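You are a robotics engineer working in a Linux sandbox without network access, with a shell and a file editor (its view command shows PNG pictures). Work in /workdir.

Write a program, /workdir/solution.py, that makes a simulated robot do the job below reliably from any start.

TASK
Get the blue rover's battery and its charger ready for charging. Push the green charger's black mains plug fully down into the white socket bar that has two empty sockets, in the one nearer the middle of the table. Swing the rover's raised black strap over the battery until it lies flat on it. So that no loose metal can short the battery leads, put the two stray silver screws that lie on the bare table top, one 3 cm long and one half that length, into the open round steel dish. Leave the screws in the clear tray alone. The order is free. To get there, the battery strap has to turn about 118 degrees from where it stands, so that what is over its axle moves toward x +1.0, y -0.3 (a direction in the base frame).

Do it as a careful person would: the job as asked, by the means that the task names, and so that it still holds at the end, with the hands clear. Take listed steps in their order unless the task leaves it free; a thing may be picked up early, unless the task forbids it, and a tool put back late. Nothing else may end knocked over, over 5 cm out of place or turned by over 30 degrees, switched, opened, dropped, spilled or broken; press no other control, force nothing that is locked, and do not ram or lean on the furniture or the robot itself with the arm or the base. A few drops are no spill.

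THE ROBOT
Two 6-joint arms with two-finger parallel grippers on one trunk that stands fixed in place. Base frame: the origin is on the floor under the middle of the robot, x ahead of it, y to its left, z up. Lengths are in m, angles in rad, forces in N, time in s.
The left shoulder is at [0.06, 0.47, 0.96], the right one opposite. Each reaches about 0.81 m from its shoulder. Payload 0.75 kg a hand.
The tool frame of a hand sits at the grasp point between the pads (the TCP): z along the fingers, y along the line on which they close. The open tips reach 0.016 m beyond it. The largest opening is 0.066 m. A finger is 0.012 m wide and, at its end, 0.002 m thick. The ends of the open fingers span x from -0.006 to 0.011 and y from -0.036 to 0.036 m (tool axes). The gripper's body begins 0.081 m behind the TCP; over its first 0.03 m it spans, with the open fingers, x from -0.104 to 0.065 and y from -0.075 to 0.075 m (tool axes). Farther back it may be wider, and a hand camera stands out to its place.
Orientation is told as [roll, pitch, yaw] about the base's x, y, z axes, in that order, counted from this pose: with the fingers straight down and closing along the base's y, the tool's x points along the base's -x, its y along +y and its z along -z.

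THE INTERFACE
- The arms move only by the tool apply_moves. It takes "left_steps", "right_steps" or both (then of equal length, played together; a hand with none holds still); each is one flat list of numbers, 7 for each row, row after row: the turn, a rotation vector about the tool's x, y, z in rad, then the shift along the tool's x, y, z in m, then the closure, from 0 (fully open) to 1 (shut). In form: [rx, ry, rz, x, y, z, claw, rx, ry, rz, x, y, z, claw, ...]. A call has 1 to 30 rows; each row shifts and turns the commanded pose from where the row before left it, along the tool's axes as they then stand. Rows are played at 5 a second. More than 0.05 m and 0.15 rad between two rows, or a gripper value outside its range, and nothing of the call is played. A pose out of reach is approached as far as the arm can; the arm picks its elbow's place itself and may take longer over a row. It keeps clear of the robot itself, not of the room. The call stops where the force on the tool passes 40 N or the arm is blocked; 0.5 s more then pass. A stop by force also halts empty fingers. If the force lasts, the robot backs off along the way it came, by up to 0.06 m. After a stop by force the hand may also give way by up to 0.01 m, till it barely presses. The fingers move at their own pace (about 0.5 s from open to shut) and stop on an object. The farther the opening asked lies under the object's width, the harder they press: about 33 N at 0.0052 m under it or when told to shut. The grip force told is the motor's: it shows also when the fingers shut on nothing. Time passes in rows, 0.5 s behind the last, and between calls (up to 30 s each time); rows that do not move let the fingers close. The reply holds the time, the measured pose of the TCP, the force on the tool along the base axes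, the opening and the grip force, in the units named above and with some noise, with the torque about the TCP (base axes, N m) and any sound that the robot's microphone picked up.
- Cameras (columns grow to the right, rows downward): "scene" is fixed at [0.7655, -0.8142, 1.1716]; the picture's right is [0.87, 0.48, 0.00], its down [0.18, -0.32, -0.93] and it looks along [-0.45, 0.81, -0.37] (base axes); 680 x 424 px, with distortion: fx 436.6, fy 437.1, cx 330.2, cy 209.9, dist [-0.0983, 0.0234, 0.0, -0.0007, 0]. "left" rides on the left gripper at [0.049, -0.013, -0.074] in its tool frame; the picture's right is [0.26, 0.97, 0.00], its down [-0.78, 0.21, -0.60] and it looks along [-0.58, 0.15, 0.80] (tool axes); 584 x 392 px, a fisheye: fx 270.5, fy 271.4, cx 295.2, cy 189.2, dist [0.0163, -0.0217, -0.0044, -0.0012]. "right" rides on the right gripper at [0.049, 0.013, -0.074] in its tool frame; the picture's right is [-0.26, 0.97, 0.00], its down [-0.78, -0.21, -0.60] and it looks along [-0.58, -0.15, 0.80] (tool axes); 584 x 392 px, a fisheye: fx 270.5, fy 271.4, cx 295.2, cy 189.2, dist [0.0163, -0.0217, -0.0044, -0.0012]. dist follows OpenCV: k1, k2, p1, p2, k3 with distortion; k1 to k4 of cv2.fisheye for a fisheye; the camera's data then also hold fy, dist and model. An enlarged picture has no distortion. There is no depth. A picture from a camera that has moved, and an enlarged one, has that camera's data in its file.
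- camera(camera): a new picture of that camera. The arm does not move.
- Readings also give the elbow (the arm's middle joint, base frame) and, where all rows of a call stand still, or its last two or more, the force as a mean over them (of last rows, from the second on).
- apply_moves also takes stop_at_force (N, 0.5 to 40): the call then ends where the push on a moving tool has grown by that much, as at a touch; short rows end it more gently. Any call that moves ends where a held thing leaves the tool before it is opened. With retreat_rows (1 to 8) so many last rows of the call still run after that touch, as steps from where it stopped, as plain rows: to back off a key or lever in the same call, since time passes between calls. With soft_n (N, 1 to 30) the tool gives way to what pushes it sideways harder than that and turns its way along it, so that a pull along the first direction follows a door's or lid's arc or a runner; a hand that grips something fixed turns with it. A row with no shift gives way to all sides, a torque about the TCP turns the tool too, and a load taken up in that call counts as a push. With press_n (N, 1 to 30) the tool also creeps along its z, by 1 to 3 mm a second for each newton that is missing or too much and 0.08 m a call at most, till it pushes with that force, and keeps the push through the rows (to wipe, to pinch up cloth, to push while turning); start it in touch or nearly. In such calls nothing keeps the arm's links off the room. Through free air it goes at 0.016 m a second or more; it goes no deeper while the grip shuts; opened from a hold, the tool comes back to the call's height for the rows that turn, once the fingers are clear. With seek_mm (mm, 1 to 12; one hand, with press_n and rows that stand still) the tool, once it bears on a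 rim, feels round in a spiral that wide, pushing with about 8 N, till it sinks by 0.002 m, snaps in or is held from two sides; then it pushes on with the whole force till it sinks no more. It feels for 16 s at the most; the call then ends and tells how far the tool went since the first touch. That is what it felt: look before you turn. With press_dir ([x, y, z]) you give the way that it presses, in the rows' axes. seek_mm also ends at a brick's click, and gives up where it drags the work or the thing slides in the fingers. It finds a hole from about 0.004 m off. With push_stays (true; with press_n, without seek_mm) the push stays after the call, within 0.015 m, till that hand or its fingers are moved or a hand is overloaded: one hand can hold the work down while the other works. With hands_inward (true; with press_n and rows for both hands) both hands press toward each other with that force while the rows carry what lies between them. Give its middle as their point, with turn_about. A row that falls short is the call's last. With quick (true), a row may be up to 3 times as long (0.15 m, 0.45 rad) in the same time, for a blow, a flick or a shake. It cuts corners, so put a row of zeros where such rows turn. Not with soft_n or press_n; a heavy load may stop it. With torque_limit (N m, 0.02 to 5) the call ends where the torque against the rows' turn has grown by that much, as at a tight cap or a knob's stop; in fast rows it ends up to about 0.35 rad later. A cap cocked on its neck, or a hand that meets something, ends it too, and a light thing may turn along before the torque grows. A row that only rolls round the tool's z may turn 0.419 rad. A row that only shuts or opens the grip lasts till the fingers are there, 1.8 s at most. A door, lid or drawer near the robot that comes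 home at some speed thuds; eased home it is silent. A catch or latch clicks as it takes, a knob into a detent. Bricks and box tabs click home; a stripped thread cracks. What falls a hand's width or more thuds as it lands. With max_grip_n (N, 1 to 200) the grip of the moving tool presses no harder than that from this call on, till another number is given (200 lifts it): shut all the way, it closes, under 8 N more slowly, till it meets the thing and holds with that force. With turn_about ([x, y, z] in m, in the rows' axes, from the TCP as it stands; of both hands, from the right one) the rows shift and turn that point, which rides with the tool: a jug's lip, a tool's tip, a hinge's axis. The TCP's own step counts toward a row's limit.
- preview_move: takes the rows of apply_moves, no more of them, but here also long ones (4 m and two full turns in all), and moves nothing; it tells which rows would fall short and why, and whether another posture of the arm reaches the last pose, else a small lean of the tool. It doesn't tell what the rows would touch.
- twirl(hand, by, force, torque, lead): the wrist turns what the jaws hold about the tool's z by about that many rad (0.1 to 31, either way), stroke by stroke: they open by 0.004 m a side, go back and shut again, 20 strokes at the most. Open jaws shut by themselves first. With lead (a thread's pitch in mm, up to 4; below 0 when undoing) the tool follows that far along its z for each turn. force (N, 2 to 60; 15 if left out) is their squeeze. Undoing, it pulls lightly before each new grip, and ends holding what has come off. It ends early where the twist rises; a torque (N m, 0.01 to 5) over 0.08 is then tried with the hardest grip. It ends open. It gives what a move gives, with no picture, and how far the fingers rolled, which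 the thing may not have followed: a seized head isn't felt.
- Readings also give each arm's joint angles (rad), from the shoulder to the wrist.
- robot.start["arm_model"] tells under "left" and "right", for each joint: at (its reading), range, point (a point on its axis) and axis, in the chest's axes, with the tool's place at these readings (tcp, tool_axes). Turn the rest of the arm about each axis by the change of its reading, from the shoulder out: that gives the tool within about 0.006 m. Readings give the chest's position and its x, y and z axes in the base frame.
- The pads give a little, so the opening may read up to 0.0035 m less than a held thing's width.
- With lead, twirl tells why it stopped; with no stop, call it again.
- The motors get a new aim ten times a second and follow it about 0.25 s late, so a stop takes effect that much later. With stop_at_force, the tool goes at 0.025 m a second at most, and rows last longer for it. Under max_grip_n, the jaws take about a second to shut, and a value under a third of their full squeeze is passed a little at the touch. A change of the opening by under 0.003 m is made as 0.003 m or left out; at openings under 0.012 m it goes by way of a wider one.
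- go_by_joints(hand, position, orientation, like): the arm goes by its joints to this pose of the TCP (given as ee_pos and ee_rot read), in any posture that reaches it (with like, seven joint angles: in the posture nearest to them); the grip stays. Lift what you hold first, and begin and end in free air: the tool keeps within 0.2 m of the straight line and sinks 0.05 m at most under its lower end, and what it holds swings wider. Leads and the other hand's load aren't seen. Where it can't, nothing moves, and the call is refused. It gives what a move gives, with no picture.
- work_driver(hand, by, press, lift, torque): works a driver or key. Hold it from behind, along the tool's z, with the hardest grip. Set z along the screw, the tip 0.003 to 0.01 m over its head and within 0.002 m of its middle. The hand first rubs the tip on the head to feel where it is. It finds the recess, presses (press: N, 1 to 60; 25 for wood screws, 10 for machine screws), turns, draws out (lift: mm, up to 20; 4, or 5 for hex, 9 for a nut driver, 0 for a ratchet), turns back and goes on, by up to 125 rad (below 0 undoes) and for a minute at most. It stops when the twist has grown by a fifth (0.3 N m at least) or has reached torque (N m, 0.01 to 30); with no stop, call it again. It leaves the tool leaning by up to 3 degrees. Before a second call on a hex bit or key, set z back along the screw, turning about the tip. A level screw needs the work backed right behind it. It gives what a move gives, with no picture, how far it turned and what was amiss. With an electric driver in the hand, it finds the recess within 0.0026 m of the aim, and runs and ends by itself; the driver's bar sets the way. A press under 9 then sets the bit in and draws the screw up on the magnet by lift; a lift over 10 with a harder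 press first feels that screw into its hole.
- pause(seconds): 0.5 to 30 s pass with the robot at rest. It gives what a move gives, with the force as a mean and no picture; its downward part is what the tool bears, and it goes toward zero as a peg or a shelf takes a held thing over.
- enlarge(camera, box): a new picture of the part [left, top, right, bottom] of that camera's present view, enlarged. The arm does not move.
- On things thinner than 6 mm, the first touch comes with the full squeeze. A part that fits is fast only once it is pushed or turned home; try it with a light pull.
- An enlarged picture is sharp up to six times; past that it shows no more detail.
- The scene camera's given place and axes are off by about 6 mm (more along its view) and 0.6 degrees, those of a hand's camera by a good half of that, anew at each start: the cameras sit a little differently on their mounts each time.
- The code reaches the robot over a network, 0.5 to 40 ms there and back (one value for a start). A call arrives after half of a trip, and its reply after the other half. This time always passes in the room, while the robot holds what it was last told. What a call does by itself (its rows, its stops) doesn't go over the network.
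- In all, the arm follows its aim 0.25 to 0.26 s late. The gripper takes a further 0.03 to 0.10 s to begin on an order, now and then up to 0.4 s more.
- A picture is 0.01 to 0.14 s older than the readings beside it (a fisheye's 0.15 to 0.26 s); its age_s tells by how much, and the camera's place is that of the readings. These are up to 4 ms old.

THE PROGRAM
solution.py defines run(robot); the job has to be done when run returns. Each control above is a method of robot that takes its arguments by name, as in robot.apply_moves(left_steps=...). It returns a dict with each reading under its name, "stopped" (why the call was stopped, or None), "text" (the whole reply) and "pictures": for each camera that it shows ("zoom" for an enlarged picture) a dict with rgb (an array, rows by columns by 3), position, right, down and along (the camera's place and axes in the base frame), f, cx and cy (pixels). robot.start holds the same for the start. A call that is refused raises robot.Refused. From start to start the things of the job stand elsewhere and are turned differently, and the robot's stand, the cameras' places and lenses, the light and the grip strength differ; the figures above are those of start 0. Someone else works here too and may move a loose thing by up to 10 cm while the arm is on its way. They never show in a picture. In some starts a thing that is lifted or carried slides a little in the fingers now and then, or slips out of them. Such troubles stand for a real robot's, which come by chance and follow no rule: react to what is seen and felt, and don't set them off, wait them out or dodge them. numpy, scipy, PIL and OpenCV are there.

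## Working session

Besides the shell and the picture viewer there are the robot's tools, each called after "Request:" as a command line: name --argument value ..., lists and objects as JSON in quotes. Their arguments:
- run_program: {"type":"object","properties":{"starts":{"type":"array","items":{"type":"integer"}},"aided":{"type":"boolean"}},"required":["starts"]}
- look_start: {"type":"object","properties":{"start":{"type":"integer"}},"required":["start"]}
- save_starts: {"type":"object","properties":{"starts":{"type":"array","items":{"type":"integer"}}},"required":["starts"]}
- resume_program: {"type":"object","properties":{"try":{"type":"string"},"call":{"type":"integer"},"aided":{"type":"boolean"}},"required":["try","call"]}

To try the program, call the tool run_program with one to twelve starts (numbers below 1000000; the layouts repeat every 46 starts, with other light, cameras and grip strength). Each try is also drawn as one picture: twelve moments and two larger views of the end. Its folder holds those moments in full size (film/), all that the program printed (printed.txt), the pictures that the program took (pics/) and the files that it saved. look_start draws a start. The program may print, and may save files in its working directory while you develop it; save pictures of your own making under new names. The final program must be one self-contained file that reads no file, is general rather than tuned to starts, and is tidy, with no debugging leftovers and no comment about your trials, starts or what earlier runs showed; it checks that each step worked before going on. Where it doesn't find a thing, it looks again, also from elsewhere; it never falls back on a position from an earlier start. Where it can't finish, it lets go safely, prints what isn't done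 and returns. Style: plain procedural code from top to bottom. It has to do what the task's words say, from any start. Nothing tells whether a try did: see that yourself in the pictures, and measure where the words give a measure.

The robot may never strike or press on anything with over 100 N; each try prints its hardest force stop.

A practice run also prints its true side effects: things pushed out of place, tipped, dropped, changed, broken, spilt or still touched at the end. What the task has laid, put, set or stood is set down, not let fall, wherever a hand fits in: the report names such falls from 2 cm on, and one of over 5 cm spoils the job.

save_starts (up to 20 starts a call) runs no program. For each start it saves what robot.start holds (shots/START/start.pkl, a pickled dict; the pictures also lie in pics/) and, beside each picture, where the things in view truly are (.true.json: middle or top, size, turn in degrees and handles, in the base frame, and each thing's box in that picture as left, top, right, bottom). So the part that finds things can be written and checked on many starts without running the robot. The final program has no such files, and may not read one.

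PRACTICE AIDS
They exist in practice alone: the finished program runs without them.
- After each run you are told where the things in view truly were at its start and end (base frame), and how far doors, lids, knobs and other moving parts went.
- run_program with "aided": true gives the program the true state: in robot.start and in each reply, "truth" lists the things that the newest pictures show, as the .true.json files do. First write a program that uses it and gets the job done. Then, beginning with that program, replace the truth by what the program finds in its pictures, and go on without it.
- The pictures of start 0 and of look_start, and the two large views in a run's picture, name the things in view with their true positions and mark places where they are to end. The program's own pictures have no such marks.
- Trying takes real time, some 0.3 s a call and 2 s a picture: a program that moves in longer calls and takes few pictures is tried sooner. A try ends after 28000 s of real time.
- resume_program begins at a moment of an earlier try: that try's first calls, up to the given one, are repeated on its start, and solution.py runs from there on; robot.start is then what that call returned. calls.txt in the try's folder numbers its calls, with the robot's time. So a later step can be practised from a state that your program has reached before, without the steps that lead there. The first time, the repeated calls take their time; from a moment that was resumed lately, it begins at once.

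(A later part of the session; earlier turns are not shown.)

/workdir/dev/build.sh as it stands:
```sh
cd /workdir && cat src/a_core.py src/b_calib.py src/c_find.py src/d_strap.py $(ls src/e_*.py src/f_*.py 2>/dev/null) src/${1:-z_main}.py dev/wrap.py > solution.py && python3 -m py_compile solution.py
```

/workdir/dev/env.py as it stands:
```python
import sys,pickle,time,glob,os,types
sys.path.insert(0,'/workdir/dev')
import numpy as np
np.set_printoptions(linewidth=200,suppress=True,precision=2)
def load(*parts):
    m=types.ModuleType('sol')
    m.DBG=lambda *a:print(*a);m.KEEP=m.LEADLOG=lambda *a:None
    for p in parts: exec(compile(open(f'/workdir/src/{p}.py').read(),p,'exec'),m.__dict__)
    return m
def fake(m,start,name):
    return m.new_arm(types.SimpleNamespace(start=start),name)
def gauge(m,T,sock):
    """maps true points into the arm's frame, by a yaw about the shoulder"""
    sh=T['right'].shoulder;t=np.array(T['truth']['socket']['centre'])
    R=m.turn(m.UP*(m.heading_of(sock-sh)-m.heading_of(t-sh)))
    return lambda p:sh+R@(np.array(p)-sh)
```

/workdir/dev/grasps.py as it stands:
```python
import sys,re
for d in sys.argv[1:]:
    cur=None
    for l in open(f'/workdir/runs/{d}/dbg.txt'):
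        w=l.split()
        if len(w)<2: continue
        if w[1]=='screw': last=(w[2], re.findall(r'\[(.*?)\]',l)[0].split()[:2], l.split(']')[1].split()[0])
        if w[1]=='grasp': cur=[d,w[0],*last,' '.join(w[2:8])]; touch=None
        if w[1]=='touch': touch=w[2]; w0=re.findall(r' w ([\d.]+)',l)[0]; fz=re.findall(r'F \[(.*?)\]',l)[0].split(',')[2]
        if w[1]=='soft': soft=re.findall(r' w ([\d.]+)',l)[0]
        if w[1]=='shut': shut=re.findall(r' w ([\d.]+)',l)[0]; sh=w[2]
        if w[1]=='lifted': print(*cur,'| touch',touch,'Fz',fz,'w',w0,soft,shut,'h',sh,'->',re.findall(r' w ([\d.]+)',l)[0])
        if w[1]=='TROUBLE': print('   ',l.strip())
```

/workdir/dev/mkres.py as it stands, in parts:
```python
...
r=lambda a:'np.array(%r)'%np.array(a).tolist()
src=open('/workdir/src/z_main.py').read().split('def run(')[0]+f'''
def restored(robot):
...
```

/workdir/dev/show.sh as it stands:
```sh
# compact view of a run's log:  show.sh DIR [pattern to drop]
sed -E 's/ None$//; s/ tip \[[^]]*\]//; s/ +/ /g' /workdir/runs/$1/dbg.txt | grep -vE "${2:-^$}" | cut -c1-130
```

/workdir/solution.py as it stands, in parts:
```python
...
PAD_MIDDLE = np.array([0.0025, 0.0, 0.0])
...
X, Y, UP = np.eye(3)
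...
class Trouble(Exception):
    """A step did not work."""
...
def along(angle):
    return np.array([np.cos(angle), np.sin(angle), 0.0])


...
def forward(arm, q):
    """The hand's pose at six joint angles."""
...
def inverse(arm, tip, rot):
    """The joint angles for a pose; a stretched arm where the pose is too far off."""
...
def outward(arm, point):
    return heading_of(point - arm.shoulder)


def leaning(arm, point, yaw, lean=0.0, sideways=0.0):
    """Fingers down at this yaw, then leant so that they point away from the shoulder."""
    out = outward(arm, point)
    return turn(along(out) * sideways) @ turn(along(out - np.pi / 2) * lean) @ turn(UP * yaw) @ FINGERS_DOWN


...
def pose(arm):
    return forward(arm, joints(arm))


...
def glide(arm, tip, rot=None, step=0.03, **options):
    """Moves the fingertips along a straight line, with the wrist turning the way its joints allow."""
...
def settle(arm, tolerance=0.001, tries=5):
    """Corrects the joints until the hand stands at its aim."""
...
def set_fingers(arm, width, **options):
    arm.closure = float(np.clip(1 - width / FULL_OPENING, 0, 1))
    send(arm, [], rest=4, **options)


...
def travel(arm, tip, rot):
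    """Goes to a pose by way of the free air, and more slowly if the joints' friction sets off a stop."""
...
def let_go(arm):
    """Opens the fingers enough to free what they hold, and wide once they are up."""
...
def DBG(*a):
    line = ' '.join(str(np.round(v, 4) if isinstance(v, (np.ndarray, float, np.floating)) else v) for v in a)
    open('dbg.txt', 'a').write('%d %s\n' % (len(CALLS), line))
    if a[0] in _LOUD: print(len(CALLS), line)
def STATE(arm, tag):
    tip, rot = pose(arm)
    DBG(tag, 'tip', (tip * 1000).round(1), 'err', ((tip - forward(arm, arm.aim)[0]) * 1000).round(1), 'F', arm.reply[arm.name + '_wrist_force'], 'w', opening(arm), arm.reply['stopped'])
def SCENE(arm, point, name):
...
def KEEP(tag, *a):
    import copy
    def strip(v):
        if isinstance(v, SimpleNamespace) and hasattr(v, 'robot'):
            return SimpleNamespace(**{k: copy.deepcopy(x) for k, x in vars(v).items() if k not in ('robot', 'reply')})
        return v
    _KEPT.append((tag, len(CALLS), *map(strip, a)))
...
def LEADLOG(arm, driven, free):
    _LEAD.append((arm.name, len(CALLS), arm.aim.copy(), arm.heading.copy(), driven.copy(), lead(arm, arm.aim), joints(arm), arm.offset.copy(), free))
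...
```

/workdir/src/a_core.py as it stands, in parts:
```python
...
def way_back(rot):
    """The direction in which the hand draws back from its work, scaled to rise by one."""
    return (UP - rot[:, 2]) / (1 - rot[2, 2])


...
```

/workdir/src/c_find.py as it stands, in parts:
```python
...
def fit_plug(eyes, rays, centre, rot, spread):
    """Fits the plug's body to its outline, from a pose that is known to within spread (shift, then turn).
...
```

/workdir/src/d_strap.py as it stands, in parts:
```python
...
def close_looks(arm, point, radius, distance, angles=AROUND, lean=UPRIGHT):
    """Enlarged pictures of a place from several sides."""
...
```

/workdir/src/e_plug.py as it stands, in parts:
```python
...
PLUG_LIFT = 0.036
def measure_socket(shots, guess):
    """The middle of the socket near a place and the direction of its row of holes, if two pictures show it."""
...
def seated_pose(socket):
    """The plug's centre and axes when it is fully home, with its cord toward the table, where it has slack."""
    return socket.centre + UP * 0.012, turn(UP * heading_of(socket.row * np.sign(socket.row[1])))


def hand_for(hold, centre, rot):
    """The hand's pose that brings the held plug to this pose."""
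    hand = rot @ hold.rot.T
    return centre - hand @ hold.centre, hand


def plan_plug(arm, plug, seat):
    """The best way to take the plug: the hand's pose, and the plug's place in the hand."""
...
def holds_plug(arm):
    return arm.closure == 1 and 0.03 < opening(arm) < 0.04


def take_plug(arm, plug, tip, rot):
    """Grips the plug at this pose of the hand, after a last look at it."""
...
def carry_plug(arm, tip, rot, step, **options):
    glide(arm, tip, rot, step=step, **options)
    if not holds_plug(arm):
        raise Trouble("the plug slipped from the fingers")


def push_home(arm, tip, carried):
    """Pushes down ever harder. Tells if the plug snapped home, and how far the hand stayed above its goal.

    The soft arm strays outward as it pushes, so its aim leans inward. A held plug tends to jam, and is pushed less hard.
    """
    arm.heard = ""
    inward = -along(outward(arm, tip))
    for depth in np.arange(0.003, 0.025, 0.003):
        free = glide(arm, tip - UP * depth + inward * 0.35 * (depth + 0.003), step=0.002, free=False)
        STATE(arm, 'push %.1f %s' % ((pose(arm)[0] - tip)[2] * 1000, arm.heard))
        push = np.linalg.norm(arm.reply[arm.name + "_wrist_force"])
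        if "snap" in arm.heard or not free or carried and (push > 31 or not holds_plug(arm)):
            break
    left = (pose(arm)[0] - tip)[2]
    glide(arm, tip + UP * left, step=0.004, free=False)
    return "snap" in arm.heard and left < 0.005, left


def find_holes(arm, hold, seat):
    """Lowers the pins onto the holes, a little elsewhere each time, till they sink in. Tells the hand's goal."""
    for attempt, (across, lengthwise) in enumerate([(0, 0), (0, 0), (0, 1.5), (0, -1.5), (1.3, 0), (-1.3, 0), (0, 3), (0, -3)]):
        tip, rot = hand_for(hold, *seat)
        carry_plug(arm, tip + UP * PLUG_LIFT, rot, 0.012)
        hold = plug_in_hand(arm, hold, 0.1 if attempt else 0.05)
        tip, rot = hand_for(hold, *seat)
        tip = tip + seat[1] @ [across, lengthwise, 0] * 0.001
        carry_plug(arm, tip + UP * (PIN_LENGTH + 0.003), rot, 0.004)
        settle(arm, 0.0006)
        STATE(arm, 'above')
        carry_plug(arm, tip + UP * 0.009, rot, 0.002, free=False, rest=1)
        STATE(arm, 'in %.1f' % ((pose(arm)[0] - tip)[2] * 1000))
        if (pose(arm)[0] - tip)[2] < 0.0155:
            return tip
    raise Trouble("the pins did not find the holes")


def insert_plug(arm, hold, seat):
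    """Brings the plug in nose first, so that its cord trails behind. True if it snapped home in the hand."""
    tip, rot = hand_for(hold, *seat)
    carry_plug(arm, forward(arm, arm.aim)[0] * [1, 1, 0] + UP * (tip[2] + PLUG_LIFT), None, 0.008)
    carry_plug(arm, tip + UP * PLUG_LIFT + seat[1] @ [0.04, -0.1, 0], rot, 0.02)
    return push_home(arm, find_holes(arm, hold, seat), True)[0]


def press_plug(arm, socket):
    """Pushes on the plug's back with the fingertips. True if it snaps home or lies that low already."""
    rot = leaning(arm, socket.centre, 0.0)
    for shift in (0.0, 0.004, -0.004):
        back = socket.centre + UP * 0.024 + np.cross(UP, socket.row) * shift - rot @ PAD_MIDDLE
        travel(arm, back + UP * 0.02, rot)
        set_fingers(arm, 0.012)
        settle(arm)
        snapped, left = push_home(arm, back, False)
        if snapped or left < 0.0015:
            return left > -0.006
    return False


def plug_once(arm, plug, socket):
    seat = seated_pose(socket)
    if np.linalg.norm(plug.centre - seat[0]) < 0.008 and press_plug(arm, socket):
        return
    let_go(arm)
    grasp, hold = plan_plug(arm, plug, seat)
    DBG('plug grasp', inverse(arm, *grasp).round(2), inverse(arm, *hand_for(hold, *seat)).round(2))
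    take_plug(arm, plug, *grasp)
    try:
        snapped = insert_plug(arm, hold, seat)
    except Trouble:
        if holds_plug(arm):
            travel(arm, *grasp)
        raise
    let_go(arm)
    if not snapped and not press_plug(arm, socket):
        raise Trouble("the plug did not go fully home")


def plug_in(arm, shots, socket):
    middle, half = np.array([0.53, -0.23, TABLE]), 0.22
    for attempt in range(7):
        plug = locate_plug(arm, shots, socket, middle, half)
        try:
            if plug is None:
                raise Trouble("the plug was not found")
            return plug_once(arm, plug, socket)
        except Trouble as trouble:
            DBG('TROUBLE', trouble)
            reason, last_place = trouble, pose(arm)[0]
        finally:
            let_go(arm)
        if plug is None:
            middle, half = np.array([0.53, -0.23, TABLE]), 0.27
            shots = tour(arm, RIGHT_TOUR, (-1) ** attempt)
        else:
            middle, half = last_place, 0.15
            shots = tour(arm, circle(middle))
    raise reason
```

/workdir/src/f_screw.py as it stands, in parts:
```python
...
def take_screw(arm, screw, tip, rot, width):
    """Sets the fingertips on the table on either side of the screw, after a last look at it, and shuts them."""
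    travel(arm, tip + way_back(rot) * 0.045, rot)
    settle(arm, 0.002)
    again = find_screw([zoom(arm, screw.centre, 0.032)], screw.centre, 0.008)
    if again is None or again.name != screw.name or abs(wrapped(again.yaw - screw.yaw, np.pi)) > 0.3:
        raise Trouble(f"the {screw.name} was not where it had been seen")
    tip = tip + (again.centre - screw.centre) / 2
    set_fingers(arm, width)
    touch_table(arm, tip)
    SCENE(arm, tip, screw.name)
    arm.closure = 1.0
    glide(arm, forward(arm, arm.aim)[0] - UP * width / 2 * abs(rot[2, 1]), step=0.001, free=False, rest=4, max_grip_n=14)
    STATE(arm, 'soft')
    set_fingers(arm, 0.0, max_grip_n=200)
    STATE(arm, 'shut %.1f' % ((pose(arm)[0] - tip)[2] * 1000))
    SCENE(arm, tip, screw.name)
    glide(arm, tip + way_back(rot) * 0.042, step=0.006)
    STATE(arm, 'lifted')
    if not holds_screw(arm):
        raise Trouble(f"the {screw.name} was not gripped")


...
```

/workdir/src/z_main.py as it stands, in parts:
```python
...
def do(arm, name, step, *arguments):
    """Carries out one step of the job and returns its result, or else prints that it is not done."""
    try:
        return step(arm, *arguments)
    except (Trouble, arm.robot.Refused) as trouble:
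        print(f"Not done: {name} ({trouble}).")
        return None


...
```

```bash
cd /workdir && python3 - <<'E'
s=open('src/e_plug.py').read()
a=s.index('def push_home('); b=s.index('def find_holes(')
s=s[:a]+'''def push_down(arm, tip, most):
    """Pushes down ever harder, up to this force. Tells how far the hand stayed above its goal.

    The soft arm strays outward as it pushes, so its aim leans inward.
    """
    inward = -along(outward(arm, tip))
    for depth in np.arange(0.002, 0.025, 0.0015):
        free = glide(arm, tip - UP * depth + inward * 0.3 * (depth + 0.003), step=0.002, free=False)
        STATE(arm, 'push %.1f %s' % ((pose(arm)[0] - tip)[2] * 1000, arm.heard))
        if not free or np.linalg.norm(arm.reply[arm.name + "_wrist_force"]) > most:
            break
    left = (pose(arm)[0] - tip)[2]
    glide(arm, tip + UP * left, step=0.004, free=False)
    return left


'''+s[b:]
a=s.index('def insert_plug('); b=s.index('def plug_in(')
s=s[:a]+'''def insert_plug(arm, hold, seat):
    """Brings the plug in nose first, so that its cord trails behind, and pushes it into the socket."""
    tip, rot = hand_for(hold, *seat)
    carry_plug(arm, forward(arm, arm.aim)[0] * [1, 1, 0] + UP * (tip[2] + PLUG_LIFT), None, 0.008)
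    carry_plug(arm, tip + UP * PLUG_LIFT + seat[1] @ [0.04, -0.1, 0], rot, 0.02)
    push_down(arm, find_holes(arm, hold, seat), 28)


def press_plug(arm, socket):
    """Pushes on the plug's back with the fingertips, where it cannot jam as in the grip. True if it is fully home."""
    rot = leaning(arm, socket.centre, 0.0)
    for shift, most in ((0.0, 34), (0.004, 38), (-0.004, 40)):
        back = socket.centre + UP * 0.024 + np.cross(UP, socket.row) * shift - rot @ PAD_MIDDLE
        travel(arm, back + UP * 0.02, rot)
        set_fingers(arm, 0.012)
        settle(arm)
        left = push_down(arm, back, most)
        if left < (0.003 if "snap" in arm.heard else 0.0015 if most == 40 else -0.006):
            return left > -0.006
    return False


def plug_once(arm, plug, socket):
    seat = seated_pose(socket)
    if np.linalg.norm(plug.centre - seat[0]) < 0.008 and press_plug(arm, socket):
        return
    let_go(arm)
    grasp, hold = plan_plug(arm, plug, seat)
    DBG('plug grasp', inverse(arm, *grasp).round(2), inverse(arm, *hand_for(hold, *seat)).round(2))
    take_plug(arm, plug, *grasp)
    arm.heard = ""
    try:
        insert_plug(arm, hold, seat)
    except Trouble:
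        if holds_plug(arm):
            travel(arm, *grasp)
        raise
    let_go(arm)
    if not press_plug(arm, socket):
        raise Trouble("the plug did not go fully home")


'''+s[b:]
s=s.replace('''        if left < (0.003 if "snap" in arm.heard else 0.0015 if most == 40 else -0.006):
            return left > -0.006
    return False
''','''        if left < -0.006:
            return False
        if "snap" in arm.heard and left < 0.003:
            return True
    return left < 0.0015
''')
open('src/e_plug.py','w').write(s)
E
sh dev/build.sh
cat > dev/strip.py <<'E'
"""Builds the final solution.py: the sources without the logging lines."""
import re,ast,subprocess
src=''.join(open(f'/workdir/src/{p}.py').read() for p in ('a_core','b_calib','c_find','d_strap','e_plug','f_screw','z_main'))
lines=[l for l in src.splitlines() if not re.match(r'\s*(DBG|KEEP|LEADLOG|STATE|SCENE)\(|\s*arm\.dbg =',l)]
out=re.sub(r'\n{4,}','\n\n\n','\n'.join(lines)).rstrip()+'\n'
tree=ast.parse(out)
defined={n.name for n in tree.body if isinstance(n,(ast.FunctionDef,ast.ClassDef))}
for n in tree.body:
    if isinstance(n,ast.Assign):
        defined|={x.id for t in n.targets for x in ast.walk(t) if isinstance(x,ast.Name)}
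used={x.id for x in ast.walk(tree) if isinstance(x,ast.Name) and isinstance(x.ctx,ast.Load)}
print('unused:',defined-used-{'run'},'lines',out.count('\n'),'longest',max(map(len,lines)))
for f in tree.body:
    if isinstance(f,ast.FunctionDef):
        st={x.id for x in ast.walk(f) if isinstance(x,ast.Name) and isinstance(x.ctx,ast.Store)}|{a.arg for a in f.args.args}
        ld={x.id for x in ast.walk(f) if isinstance(x,ast.Name) and isinstance(x.ctx,ast.Load)}
        if st-ld-{'_'}: print(f.name,'unused locals',st-ld-{'_'})
assert not re.search(r'DBG|KEEP|LEADLOG|STATE\(|SCENE|truth|open\(',out)
open('/workdir/clean.py','w').write(out)
E
python3 dev/strip.py
```

```text
unused: set() lines 1353 longest 135
```

Request:
run_program --starts '[11,13,14,16,17,19]' --aided true

```text
start 11: the program ran to its end; ended at 456 s after 292 calls; force stops 0; side effects: none; picture: runs/023_start11/film.png
truly, at the start (base frame, m): battery charger plug middle [0.474, -0.25, 0.761], turned -39.0 degrees; socket middle [0.352, -0.31, 0.768], turned 90.0 degrees; battery strap middle [0.472, 0.259, 0.88], turned to 120.0 degrees (shut -3.0, open 170.0); long screw middle [0.574, -0.101, 0.742], turned -176.0 degrees; steel parts dish middle [0.559, -0.23, 0.752], turned 92.0 degrees; motor nut middle [0.416, 0.236, 0.827], turned 75.0 degrees; balance wire middle [0.45, 0.121, 0.798]; balance wire middle [0.453, 0.119, 0.799]; balance wire middle [0.456, 0.118, 0.798]; balance wire middle [0.458, 0.118, 0.798]; battery power lead middle [0.484, 0.092, 0.799]; battery return lead middle [0.495, 0.09, 0.796]; start button middle [0.407, -0.038, 0.788], slid to -0.0 (shut 0.0, open 0.002); balance board middle [0.34, 0.055, 0.744], turned 90.0 degrees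; slotted wall panel middle [0.407, 0.334, 0.849], turned 75.0 degrees; balance board lead middle [0.344, 0.011, 0.746]
truly, at the end (base frame, m): battery charger plug middle [0.352, -0.31, 0.781], turned 90.0 degrees; socket middle [0.352, -0.31, 0.768], turned 90.0 degrees; battery strap middle [0.519, 0.246, 0.852], turned to -0.4 degrees (shut -3.0, open 170.0); long screw middle [0.552, -0.242, 0.749], turned -155.0 degrees; steel parts dish middle [0.559, -0.23, 0.752], turned 92.0 degrees; short screw middle [0.558, -0.226, 0.749], turned 35.0 degrees; slotted wall panel middle [0.407, 0.332, 0.849], turned 76.0 degrees; organiser lid middle [0.525, 0.623, 0.818], turned to 91.0 degrees (shut 0.0, open 92.0); rover battery middle [0.517, 0.267, 0.839], turned 76.0 degrees; rover chassis middle [0.559, 0.397, 0.805], turned 76.0 degrees; controller module middle [0.594, 0.338, 0.849], turned 76.0 degrees; battery charger cord middle [0.432, -0.246, 0.768]; terminal block middle [0.452, 0.652, 0.75], turned 33.0 degrees; timber stand middle [0.524, 0.281, 0.776], turned 76.0 degrees; kitchen scale middle [0.57, -0.455, 0.749], turned 90.0 degrees; terminal block middle [0.442, 0.684, 0.75], turned 45.0 degrees
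truly, parts that move: battery strap turns from -3 (shut) to 170 (open) degrees: 120 at the start, -0.4 to 120 on the way, -0.4 at the end; start button slides from 0 (shut) to 2 (open) mm: -0 at the start, -0 to -0 on the way, -0 at the end; charger mode switch slides from 0 (shut) to 10 (open) mm: 0 at the start, 0 to 0 on the way, 0 at the end; drive wheel turns from 0 (shut) to 360 (open) degrees: 0 at the start, 0 to 0 on the way, 0 at the end; organiser lid turns from 0 (shut) to 92 (open) degrees: 91 at the start, 91 to 91 on the way, 91 at the end; charge current dial turns from 0 (shut) to 180 (open) degrees: 0 at the start, 0 to 0 on the way, 0 at the end; main switch slides from 0 (shut) to 10 (open) mm: 0 at the start, 0 to 0 on the way, 0 at the end; kitchen scale tare button slides from 0 (shut) to 2 (open) mm: -0 at the start, -0 to -0 on the way, -0 at the end

start 13: the program ran to its end; ended at 463 s after 297 calls; force stops 0; side effects: none; picture: runs/023_start13/film.png
truly, at the start (base frame, m): battery charger plug middle [0.568, -0.123, 0.761], turned -100.0 degrees; socket middle [0.352, -0.26, 0.768], turned 90.0 degrees; battery strap middle [0.472, 0.309, 0.88], turned to 120.0 degrees (shut -3.0, open 170.0); long screw middle [0.573, -0.038, 0.742], turned -101.0 degrees; steel parts dish middle [0.579, -0.231, 0.752], turned -20.0 degrees; balance wire middle [0.45, 0.171, 0.798]; balance wire middle [0.453, 0.169, 0.799]; balance wire middle [0.456, 0.168, 0.798]; balance wire middle [0.458, 0.168, 0.798]; motor nut middle [0.417, 0.286, 0.827], turned 75.0 degrees; start button middle [0.407, 0.012, 0.788], slid to -0.0 (shut 0.0, open 0.002); battery power lead middle [0.484, 0.142, 0.799]; motor nut middle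 [0.441, 0.278, 0.827], turned 75.0 degrees; balance board middle [0.34, 0.105, 0.744], turned 90.0 degrees; battery return lead middle [0.495, 0.14, 0.796]; balance board lead middle [0.344, 0.061, 0.746]
truly, at the end (base frame, m): battery charger plug middle [0.352, -0.26, 0.782], turned 90.0 degrees; socket middle [0.352, -0.26, 0.768], turned 90.0 degrees; battery strap middle [0.519, 0.296, 0.852], turned to -0.4 degrees (shut -3.0, open 170.0); long screw middle [0.563, -0.229, 0.749], turned -154.0 degrees; steel parts dish middle [0.579, -0.231, 0.752], turned -20.0 degrees; short screw middle [0.58, -0.237, 0.749], turned 24.0 degrees; slotted wall panel middle [0.408, 0.381, 0.849], turned 76.0 degrees; motor nut middle [0.427, 0.313, 0.827], turned 76.0 degrees; motor nut middle [0.419, 0.284, 0.827], turned 76.0 degrees; rover battery middle [0.518, 0.316, 0.839], turned 76.0 degrees; drive wheel middle [0.395, 0.305, 0.778], turned to 0.0 degrees (shut 0.0, open 360.0); rover chassis middle [0.56, 0.447, 0.805], turned 76.0 degrees; controller module middle [0.595, 0.388, 0.849], turned 76.0 degrees; timber stand middle [0.524, 0.331, 0.776], turned 76.0 degrees; battery charger cord middle [0.406, -0.204, 0.772]; organiser lid middle [0.525, 0.673, 0.818], turned to 91.0 degrees (shut 0.0, open 92.0)
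truly, parts that move: battery strap turns from -3 (shut) to 170 (open) degrees: 120 at the start, -0.4 to 120 on the way, -0.4 at the end; start button slides from 0 (shut) to 2 (open) mm: -0 at the start, -0 to -0 on the way, -0 at the end; charger mode switch slides from 0 (shut) to 10 (open) mm: 0 at the start, 0 to 0 on the way, 0 at the end; charge current dial turns from 0 (shut) to 180 (open) degrees: 0 at the start, 0 to 0 on the way, 0 at the end; drive wheel turns from 0 (shut) to 360 (open) degrees: 0 at the start, 0 to 0 on the way, 0 at the end; organiser lid turns from 0 (shut) to 92 (open) degrees: 91 at the start, 91 to 91 on the way, 91 at the end; test button slides from 0 (shut) to 1 (open) mm: -0 at the start, -0 to -0 on the way, -0 at the end; main switch slides from 0 (shut) to 10 (open) mm: 0 at the start, 0 to 0 on the way, 0 at the end

start 14: the program ran to its end; ended at 542 s after 353 calls; force stops 1, the hardest at 40 N; side effects: none; picture: runs/023_start14/film.png
truly, at the start (base frame, m): battery charger plug middle [0.54, -0.121, 0.761], turned -128.0 degrees; socket middle [0.352, -0.26, 0.768], turned 90.0 degrees; battery strap middle [0.472, 0.309, 0.88], turned to 120.0 degrees (shut -3.0, open 170.0); steel parts dish middle [0.581, -0.23, 0.752], turned -149.0 degrees; short screw middle [0.441, -0.358, 0.742], turned 44.0 degrees; balance wire middle [0.45, 0.171, 0.798]; balance wire middle [0.453, 0.169, 0.799]; balance wire middle [0.456, 0.168, 0.798]; balance wire middle [0.458, 0.168, 0.798]; start button middle [0.407, 0.012, 0.788], slid to -0.0 (shut 0.0, open 0.002); battery power lead middle [0.484, 0.142, 0.799]; motor nut middle [0.417, 0.286, 0.827], turned 75.0 degrees; motor nut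 middle [0.441, 0.278, 0.827], turned 75.0 degrees; battery return lead middle [0.495, 0.14, 0.796]; balance board middle [0.34, 0.105, 0.744], turned 90.0 degrees; balance board lead middle [0.344, 0.061, 0.746]
truly, at the end (base frame, m): battery charger plug middle [0.352, -0.26, 0.781], turned 90.0 degrees; socket middle [0.352, -0.26, 0.768], turned 90.0 degrees; battery strap middle [0.521, 0.295, 0.852], turned to -0.4 degrees (shut -3.0, open 170.0); long screw middle [0.567, -0.229, 0.749], turned -154.0 degrees; steel parts dish middle [0.581, -0.23, 0.752], turned -149.0 degrees; short screw middle [0.58, -0.238, 0.749], turned 24.0 degrees; slotted wall panel middle [0.409, 0.38, 0.849], turned 76.0 degrees; rover battery middle [0.519, 0.316, 0.839], turned 76.0 degrees; rover chassis middle [0.56, 0.447, 0.805], turned 76.0 degrees; controller module middle [0.595, 0.388, 0.849], turned 76.0 degrees; timber stand middle [0.526, 0.33, 0.776], turned 76.0 degrees; organiser lid middle [0.525, 0.673, 0.818], turned to 91.0 degrees (shut 0.0, open 92.0); battery charger cord middle [0.406, -0.207, 0.769]; kitchen scale middle [0.57, -0.405, 0.749], turned 90.0 degrees; balance wire middle [0.451, 0.17, 0.799]; balance wire middle [0.454, 0.168, 0.799]
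truly, parts that move: battery strap turns from -3 (shut) to 170 (open) degrees: 120 at the start, -0.4 to 120 on the way, -0.4 at the end; start button slides from 0 (shut) to 2 (open) mm: -0 at the start, -0 to -0 on the way, -0 at the end; charger mode switch slides from 0 (shut) to 10 (open) mm: 0 at the start, 0 to 0 on the way, 0 at the end; charge current dial turns from 0 (shut) to 180 (open) degrees: 0 at the start, 0 to 0 on the way, 0 at the end; drive wheel turns from 0 (shut) to 360 (open) degrees: 0 at the start, 0 to 0 on the way, 0 at the end; organiser lid turns from 0 (shut) to 92 (open) degrees: 91 at the start, 91 to 91 on the way, 91 at the end; drive wheel turns from 0 (shut) to 360 (open) degrees: 0 at the start, 0 to 0 on the way, 0 at the end; drive wheel turns from 0 (shut) to 360 (open) degrees: 0 at the start, 0 to 0 on the way, 0 at the end
241 TROUBLE the long screw was not gripped

start 16: the program ran to its end; ended at 437 s after 284 calls; force stops 0; side effects: none; picture: runs/023_start16/film.png
truly, at the start (base frame, m): battery charger plug middle [0.47, -0.312, 0.761], turned -164.0 degrees; socket middle [0.352, -0.31, 0.768], turned 90.0 degrees; battery strap middle [0.472, 0.259, 0.88], turned to 120.0 degrees (shut -3.0, open 170.0); long screw middle [0.559, -0.152, 0.742], turned -103.0 degrees; steel parts dish middle [0.59, -0.25, 0.752], turned 90.0 degrees; short screw middle [0.519, -0.275, 0.742], turned -41.0 degrees; charge current dial middle [0.408, -0.121, 0.793], turned to 0.0 degrees (shut 0.0, open 180.0); balance wire middle [0.45, 0.121, 0.798]; balance wire middle [0.453, 0.119, 0.799]; balance wire middle [0.456, 0.118, 0.798]; balance wire middle [0.458, 0.118, 0.798]; charger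 mode switch middle [0.407, -0.08, 0.789], slid to 0.0 (shut 0.0, open 0.01); battery power lead middle [0.484, 0.092, 0.799]; battery return lead middle [0.495, 0.09, 0.796]; battery charger middle [0.385, -0.085, 0.762], turned 90.0 degrees; start button middle [0.407, -0.038, 0.788], slid to -0.0 (shut 0.0, open 0.002)
truly, at the end (base frame, m): battery charger plug middle [0.352, -0.31, 0.782], turned 90.0 degrees; socket middle [0.352, -0.31, 0.768], turned 90.0 degrees; battery strap middle [0.52, 0.246, 0.852], turned to -0.4 degrees (shut -3.0, open 170.0); long screw middle [0.584, -0.263, 0.749], turned -158.0 degrees; steel parts dish middle [0.59, -0.25, 0.752], turned 90.0 degrees; short screw middle [0.59, -0.243, 0.749], turned 23.0 degrees; slotted wall panel middle [0.408, 0.331, 0.849], turned 76.0 degrees; motor nut middle [0.428, 0.262, 0.827], turned 76.0 degrees; motor nut middle [0.419, 0.234, 0.827], turned 76.0 degrees; rover battery middle [0.518, 0.266, 0.839], turned 76.0 degrees; rover chassis middle [0.56, 0.397, 0.805], turned 76.0 degrees; drive wheel middle [0.395, 0.255, 0.778], turned to 0.0 degrees (shut 0.0, open 360.0); organiser lid middle [0.525, 0.623, 0.818], turned to 91.0 degrees (shut 0.0, open 92.0); controller module middle [0.595, 0.338, 0.849], turned 76.0 degrees; battery charger cord middle [0.415, -0.256, 0.757]; timber stand middle [0.525, 0.281, 0.776], turned 76.0 degrees
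truly, parts that move: battery strap turns from -3 (shut) to 170 (open) degrees: 120 at the start, -0.4 to 120 on the way, -0.4 at the end; charge current dial turns from 0 (shut) to 180 (open) degrees: 0 at the start, 0 to 0 on the way, 0 at the end; charger mode switch slides from 0 (shut) to 10 (open) mm: 0 at the start, 0 to 0 on the way, 0 at the end; start button slides from 0 (shut) to 2 (open) mm: -0 at the start, -0 to -0 on the way, -0 at the end; drive wheel turns from 0 (shut) to 360 (open) degrees: 0 at the start, 0 to 0 on the way, 0 at the end; drive wheel turns from 0 (shut) to 360 (open) degrees: 0 at the start, 0 to 0 on the way, 0 at the end; drive wheel turns from 0 (shut) to 360 (open) degrees: 0 at the start, 0 to 0 on the way, 0 at the end; organiser lid turns from 0 (shut) to 92 (open) degrees: 91 at the start, 91 to 91 on the way, 91 at the end

start 17: the program ran to its end; ended at 439 s after 291 calls; force stops 0; side effects: none; picture: runs/023_start17/film.png
truly, at the start (base frame, m): battery charger plug middle [0.538, -0.242, 0.761], turned -25.0 degrees; socket middle [0.402, -0.31, 0.768], turned 90.0 degrees; battery strap middle [0.522, 0.259, 0.88], turned to 120.0 degrees (shut -3.0, open 170.0); long screw middle [0.629, -0.092, 0.742], turned 77.0 degrees; steel parts dish middle [0.62, -0.291, 0.752], turned -91.0 degrees; motor nut middle [0.467, 0.236, 0.827], turned 75.0 degrees; motor nut middle [0.491, 0.228, 0.827], turned 75.0 degrees; balance wire middle [0.5, 0.121, 0.798]; balance wire middle [0.503, 0.119, 0.799]; charge current dial middle [0.458, -0.121, 0.793], turned to 0.0 degrees (shut 0.0, open 180.0); balance wire middle [0.506, 0.118, 0.798]; balance wire middle [0.508, 0.118, 0.798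]; balance board middle [0.39, 0.055, 0.744], turned 90.0 degrees; motor nut middle [0.5, 0.259, 0.827], turned 75.0 degrees; battery power lead middle [0.534, 0.092, 0.799]; start button middle [0.457, -0.038, 0.788], slid to -0.0 (shut 0.0, open 0.002)
truly, at the end (base frame, m): battery charger plug middle [0.402, -0.31, 0.781], turned 90.0 degrees; socket middle [0.402, -0.31, 0.768], turned 90.0 degrees; battery strap middle [0.569, 0.246, 0.852], turned to -0.4 degrees (shut -3.0, open 170.0); long screw middle [0.626, -0.3, 0.749], turned 17.0 degrees; steel parts dish middle [0.62, -0.291, 0.752], turned -90.0 degrees; short screw middle [0.616, -0.29, 0.749], turned 66.0 degrees; slotted wall panel middle [0.458, 0.331, 0.849], turned 76.0 degrees; drive wheel middle [0.444, 0.256, 0.778], turned to 0.0 degrees (shut 0.0, open 360.0); rover battery middle [0.568, 0.267, 0.839], turned 76.0 degrees; rover chassis middle [0.61, 0.397, 0.805], turned 76.0 degrees; organiser lid middle [0.575, 0.623, 0.818], turned to 91.0 degrees (shut 0.0, open 92.0); battery charger cord middle [0.481, -0.249, 0.768]; controller module middle [0.644, 0.338, 0.849], turned 76.0 degrees; terminal block middle [0.502, 0.652, 0.75], turned 33.0 degrees; timber stand middle [0.574, 0.281, 0.776], turned 76.0 degrees; terminal block middle [0.492, 0.684, 0.75], turned 45.0 degrees
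truly, parts that move: battery strap turns from -3 (shut) to 170 (open) degrees: 120 at the start, -0.4 to 120 on the way, -0.4 at the end; charge current dial turns from 0 (shut) to 180 (open) degrees: 0 at the start, 0 to 0 on the way, 0 at the end; start button slides from 0 (shut) to 2 (open) mm: -0 at the start, -0 to -0 on the way, -0 at the end; drive wheel turns from 0 (shut) to 360 (open) degrees: 0 at the start, 0 to 0 on the way, 0 at the end; drive wheel turns from 0 (shut) to 360 (open) degrees: 0 at the start, 0 to 0 on the way, 0 at the end; drive wheel turns from 0 (shut) to 360 (open) degrees: 0 at the start, 0 to 0 on the way, 0 at the end; organiser lid turns from 0 (shut) to 92 (open) degrees: 91 at the start, 91 to 91 on the way, 91 at the end; drive wheel turns from 0 (shut) to 360 (open) degrees: 0 at the start, 0 to 0 on the way, 0 at the end

start 19: the program ran to its end; ended at 414 s after 271 calls; force stops 0; side effects: none; picture: runs/023_start19/film.png
truly, at the start (base frame, m): battery charger plug middle [0.47, -0.26, 0.761], turned 90.0 degrees; socket middle [0.352, -0.31, 0.768], turned 90.0 degrees; battery strap middle [0.472, 0.259, 0.88], turned to 120.0 degrees (shut -3.0, open 170.0); steel parts dish middle [0.566, -0.276, 0.752], turned -46.0 degrees; charge current dial middle [0.408, -0.121, 0.793], turned to 0.0 degrees (shut 0.0, open 180.0); start button middle [0.407, -0.038, 0.788], slid to -0.0 (shut 0.0, open 0.002); balance wire middle [0.45, 0.121, 0.798]; balance wire middle [0.453, 0.119, 0.799]; balance wire middle [0.456, 0.118, 0.798]; balance wire middle [0.458, 0.118, 0.798]; charger mode switch middle [0.407, -0.08, 0.789], slid to 0.0 (shut 0.0, open 0.01); balance board middle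 [0.34, 0.055, 0.744], turned 90.0 degrees; balance board lead middle [0.344, 0.011, 0.746]; battery power lead middle [0.484, 0.092, 0.799]; battery return lead middle [0.495, 0.09, 0.796]; battery charger middle [0.385, -0.085, 0.762], turned 90.0 degrees
truly, at the end (base frame, m): battery charger plug middle [0.352, -0.31, 0.781], turned 90.0 degrees; socket middle [0.352, -0.31, 0.768], turned 90.0 degrees; battery strap middle [0.519, 0.246, 0.852], turned to -0.4 degrees (shut -3.0, open 170.0); long screw middle [0.576, -0.283, 0.749], turned 19.0 degrees; steel parts dish middle [0.566, -0.276, 0.752], turned -46.0 degrees; short screw middle [0.562, -0.265, 0.749], turned 9.0 degrees; slotted wall panel middle [0.408, 0.331, 0.849], turned 76.0 degrees; motor nut middle [0.418, 0.234, 0.827], turned 76.0 degrees; rover battery middle [0.518, 0.266, 0.839], turned 76.0 degrees; organiser lid middle [0.525, 0.623, 0.818], turned to 91.0 degrees (shut 0.0, open 92.0); rover chassis middle [0.56, 0.397, 0.805], turned 76.0 degrees; controller module middle [0.595, 0.338, 0.849], turned 76.0 degrees; battery charger cord middle [0.429, -0.25, 0.769]; timber stand middle [0.524, 0.281, 0.776], turned 76.0 degrees; kitchen scale middle [0.57, -0.455, 0.749], turned 90.0 degrees; terminal block middle [0.442, 0.684, 0.75], turned 45.0 degrees
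truly, parts that move: battery strap turns from -3 (shut) to 170 (open) degrees: 120 at the start, -0.4 to 120 on the way, -0.4 at the end; charge current dial turns from 0 (shut) to 180 (open) degrees: 0 at the start, 0 to 0 on the way, 0 at the end; start button slides from 0 (shut) to 2 (open) mm: -0 at the start, -0 to -0 on the way, -0 at the end; charger mode switch slides from 0 (shut) to 10 (open) mm: 0 at the start, 0 to 0 on the way, 0 at the end; drive wheel turns from 0 (shut) to 360 (open) degrees: 0 at the start, 0 to 0 on the way, 0 at the end; organiser lid turns from 0 (shut) to 92 (open) degrees: 91 at the start, 91 to 91 on the way, 91 at the end; main switch slides from 0 (shut) to 10 (open) mm: 0 at the start, 0 to 0 on the way, 0 at the end; kitchen scale tare button slides from 0 (shut) to 2 (open) mm: -0 at the start, -0 to -0 on the way, -0 at the end
```

```bash
cd /workdir && for d in 11 13 14 16 17 19; do echo -n "$d: "; sh dev/show.sh 023_start$d | grep -E " push| in [0-9]" | sed -E 's/^[0-9]+ (push|in) ([-0-9.]+) (snap )?.*F \[.*, ([-0-9.]+)\] w 0.0(.).*/\1\5:\2\3(\4)/; s/push3:/h/; s/push1:/b/; s/in3:/in/' | tr '\n' ' '; echo; done; python3 dev/grasps.py 023_start{11,13,14,16,17,19} | tr -d "'[]," | grep -E "long"| cut -c1-150; sh dev/show.sh 023_start14 | grep -E "^2(3[0-9]|4[01]) "
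```

```text
11: in18.0(28.3) in12.1(13.0) h4.7(23.0) h4.3(26.6) h3.7(28.3) b3.9(24.9) b3.8(26.0) b0.6snap (19.9) b-0.3snap (24.2) b-0.3snap (24.7) b-0.4snap (30.2) b-0.2snap (31.7) b-0.3snap (38.6) 
13: in11.3(11.2) h3.9(17.2) h3.7(19.5) h2.7(20.2) h2.6(22.2) h1.9(26.0) h1.7(27.0) b3.4(19.6) b3.1(20.4) b2.9(25.0) b2.8(26.5) b1.7(28.3) b1.0(26.7) b-0.2(26.5) b-1.2snap (27.8) b-1.8snap (28.6) b-2.1snap (33.9) b-2.3snap (38.8) 
14: in16.0(23.0) in12.5(13.0) h6.1(24.1) h5.9(26.6) h5.3(29.0) b4.7(21.8) b4.0(23.8) b3.8(26.6) b3.5(27.9) b2.7(30.0) b2.5(30.9) b0.3(27.3) b-1.0snap (28.0) b-1.3snap (33.5) b-1.5snap (36.9) 
16: in11.3(10.8) h4.3(16.4) h3.4(19.6) h2.6(22.8) h2.2(23.8) h1.8(25.8) h-0.5(24.8) h-0.8(23.4) h-2.1snap (26.3) h-2.5snap (30.2) b0.6snap (15.4) b0.3snap (18.0) b-0.8snap (17.6) b-1.0snap (19.5) b-1.3snap (23.2) b-1.7snap (28.2) b-1.6snap (30.9) b-1.7snap (34.2) 
17: in11.1(12.0) h4.3(20.2) h3.5(21.6) h3.0(22.4) h2.6(25.0) h0.1snap (20.9) h-0.9snap (22.2) h-1.4snap (28.3) b-0.1snap (13.5) b-0.9snap (15.6) b-1.3snap (18.5) b-1.3snap (18.9) b-1.3snap (22.4) b-1.3snap (24.1) b-1.3snap (25.7) b-1.3snap (26.3) b-1.3snap (30.7) b-1.2snap (32.8) b-1.2snap (36.9) 
19: in11.6(11.5) h4.3(21.1) h3.9(23.5) h3.2(26.2) h2.9(28.1) b4.8(21.6) b4.4(24.4) b3.5(26.3) b2.6(23.7) b-0.4snap (21.6) b-0.7snap (26.3) b-0.9snap (33.8) b-0.9snap (38.7) 
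023_start11 253 long 0.5807 -0.1006 6 skew 5 pitch -20 roll 0 | touch 0.2 Fz  14.2 w 0.0146 0.0053 0.0048 h 0.8 -> 0.0048
023_start13 216 long 0.5801 -0.0447 78 skew -17 pitch -31 roll 0 | touch -0.6 Fz  10.7 w 0.0156 0.0049 0.0046 h 0.2 -> 0.0046
023_start14 217 long 0.5494 -0.0773 6 skew 5 pitch -17 roll 0 | touch -2.0 Fz  19.5 w 0.0133 0.0047 0.0043 h -1.1 -> 0.0
    241 TROUBLE the long screw was not gripped
023_start14 271 long 0.5762 -0.0859 36 skew 0 pitch -20 roll 0 | touch -2.1 Fz  13.2 w 0.013 0.005 0.0047 h -1.1 -> 0.0047
023_start16 244 long 0.5734 -0.1647 72 skew 0 pitch -8 roll 0 | touch -0.3 Fz  9.1 w 0.0119 0.0051 0.0049 h 0.5 -> 0.0049
023_start17 254 long 0.6354 -0.0967 258 skew -22 pitch -31 roll 0 | touch -1.0 Fz  6.3 w 0.0168 0.005 0.0046 h -0.3 -> 0.0046
023_start19 231 long 0.5498 -0.1822 234 skew 0 pitch 0 roll 0 | touch -0.2 Fz  15.0 w 0.0136 0.0052 0.0048 h 0.1 -> 0.0048
230 touch -1.8 err [-3.3 -4. -3.8] F [-21.7, -18.0, 8.8] w 0.0143
231 touch -1.7 err [-2.7 -3.2 -1.7] F [-2.9, -2.9, 8.5] w 0.0139
232 touch -1.8 err [-2.3 -2.9 0.2] F [4.1, 3.4, 11.0] w 0.0139
233 touch -1.8 err [-2.1 -2.6 2.2] F [-2.6, -3.1, 14.2] w 0.0139
234 touch -2.0 err [-1.7 -2.2 4. ] F [8.8, 7.8, 16.5] w 0.0136
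235 touch -2.0 err [-1.5 -2. 6. ] F [1.0, 2.0, 18.2] w 0.0133
236 touch -2.0 err [-1.2 -1.8 8. ] F [-3.0, -1.5, 19.5] w 0.0133
237 true long screw [0.548, -0.076, 0.742] -173.0 3
238 soft err [0.5 2.7 8.4] F [6.1, 6.3, 12.7] w 0.0047
239 shut -1.1 err [1. 2.9 8.4] F [9.1, 9.3, 12.5] w 0.0043
240 true long screw [0.551, -0.073, 0.742] -170.0 11
241 stop stopped in row 4 (right hand): the force on the tool passed its limit at 40 N (the readings are from after the
241 lifted err [0. 0. 0.] F [2.2, 1.9, 1.3] w 0.0 stopped in row 4 (right hand): the force on the tool passed its limit at 40 N (t
241 TROUBLE the long screw was not gripped
```

View /workdir/runs/023_start14/film.png

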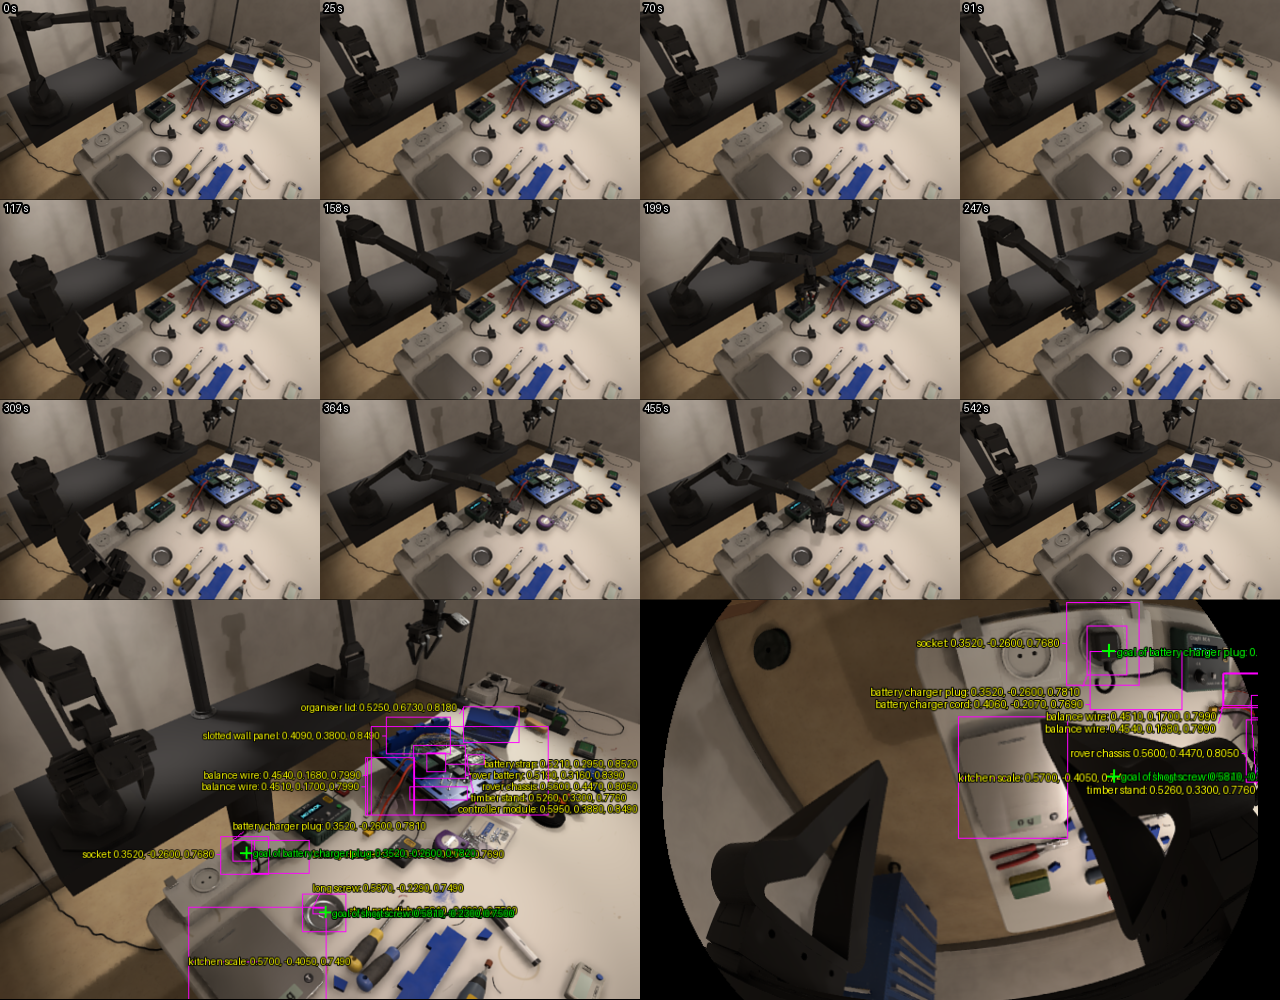

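```bash
cd /workdir && python3 - <<'E'
s=open('src/e_plug.py').read()
s=s.replace('''    """Pushes down ever harder, up to this force. Tells how far the hand stayed above its goal.
''','''    """Pushes down ever harder, till the hand sinks no more under this force. Tells how far it stayed above its goal.
''')
s=s.replace('''    for depth in np.arange(0.002, 0.025, 0.0015):
        free = glide(''','''    for depth in np.arange(0.002, 0.025, 0.0015):
        before = (pose(arm)[0] - tip)[2]
        free = glide(''')
s=s.replace('''        if not free or np.linalg.norm(arm.reply[arm.name + "_wrist_force"]) > most:
            break
    left = (pose(arm)[0] - tip)[2]
''','''        left = (pose(arm)[0] - tip)[2]
        if not free or before - left < 0.0008 and np.linalg.norm(arm.reply[arm.name + "_wrist_force"]) > most:
            break
''')
s=s.replace('''        else:
            middle, half = last_place, 0.15
''','''        else:
            socket = measure_socket(close_looks(arm, socket.centre, 0.04, 0.19), socket.centre) or socket
            middle, half = last_place, 0.15
''')
s=s.replace("((0.0, 34), (0.004, 38), (-0.004, 40))","((0.0, 33), (0.004, 37), (-0.004, 40))")
open('src/e_plug.py','w').write(s)
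s=open('src/f_screw.py').read()
s=s.replace('''    glide(arm, tip + way_back(rot) * 0.042, step=0.006)
''','''    glide(arm, pose(arm)[0] + UP * 0.006, step=0.003, free=False)
    glide(arm, tip + way_back(rot) * 0.042, step=0.006)
''')
open('src/f_screw.py','w').write(s)
s=open('src/z_main.py').read()
s=s.replace("except (Trouble, arm.robot.Refused) as trouble:","except Exception as trouble:")
open('src/z_main.py','w').write(s)
E
sh dev/build.sh; cd dev; python3 - <<'E'
from env import *
m=load('a_core','b_calib','c_find','d_strap')
p=m.fit_plug(np.array([[0.5,0,1.0]]),np.zeros((0,3)),np.array([0.5,0,0.76]),np.eye(3),np.array([0.002]*3+[0.02]*3))
print(p.support)
E
```

```text
0.0
```

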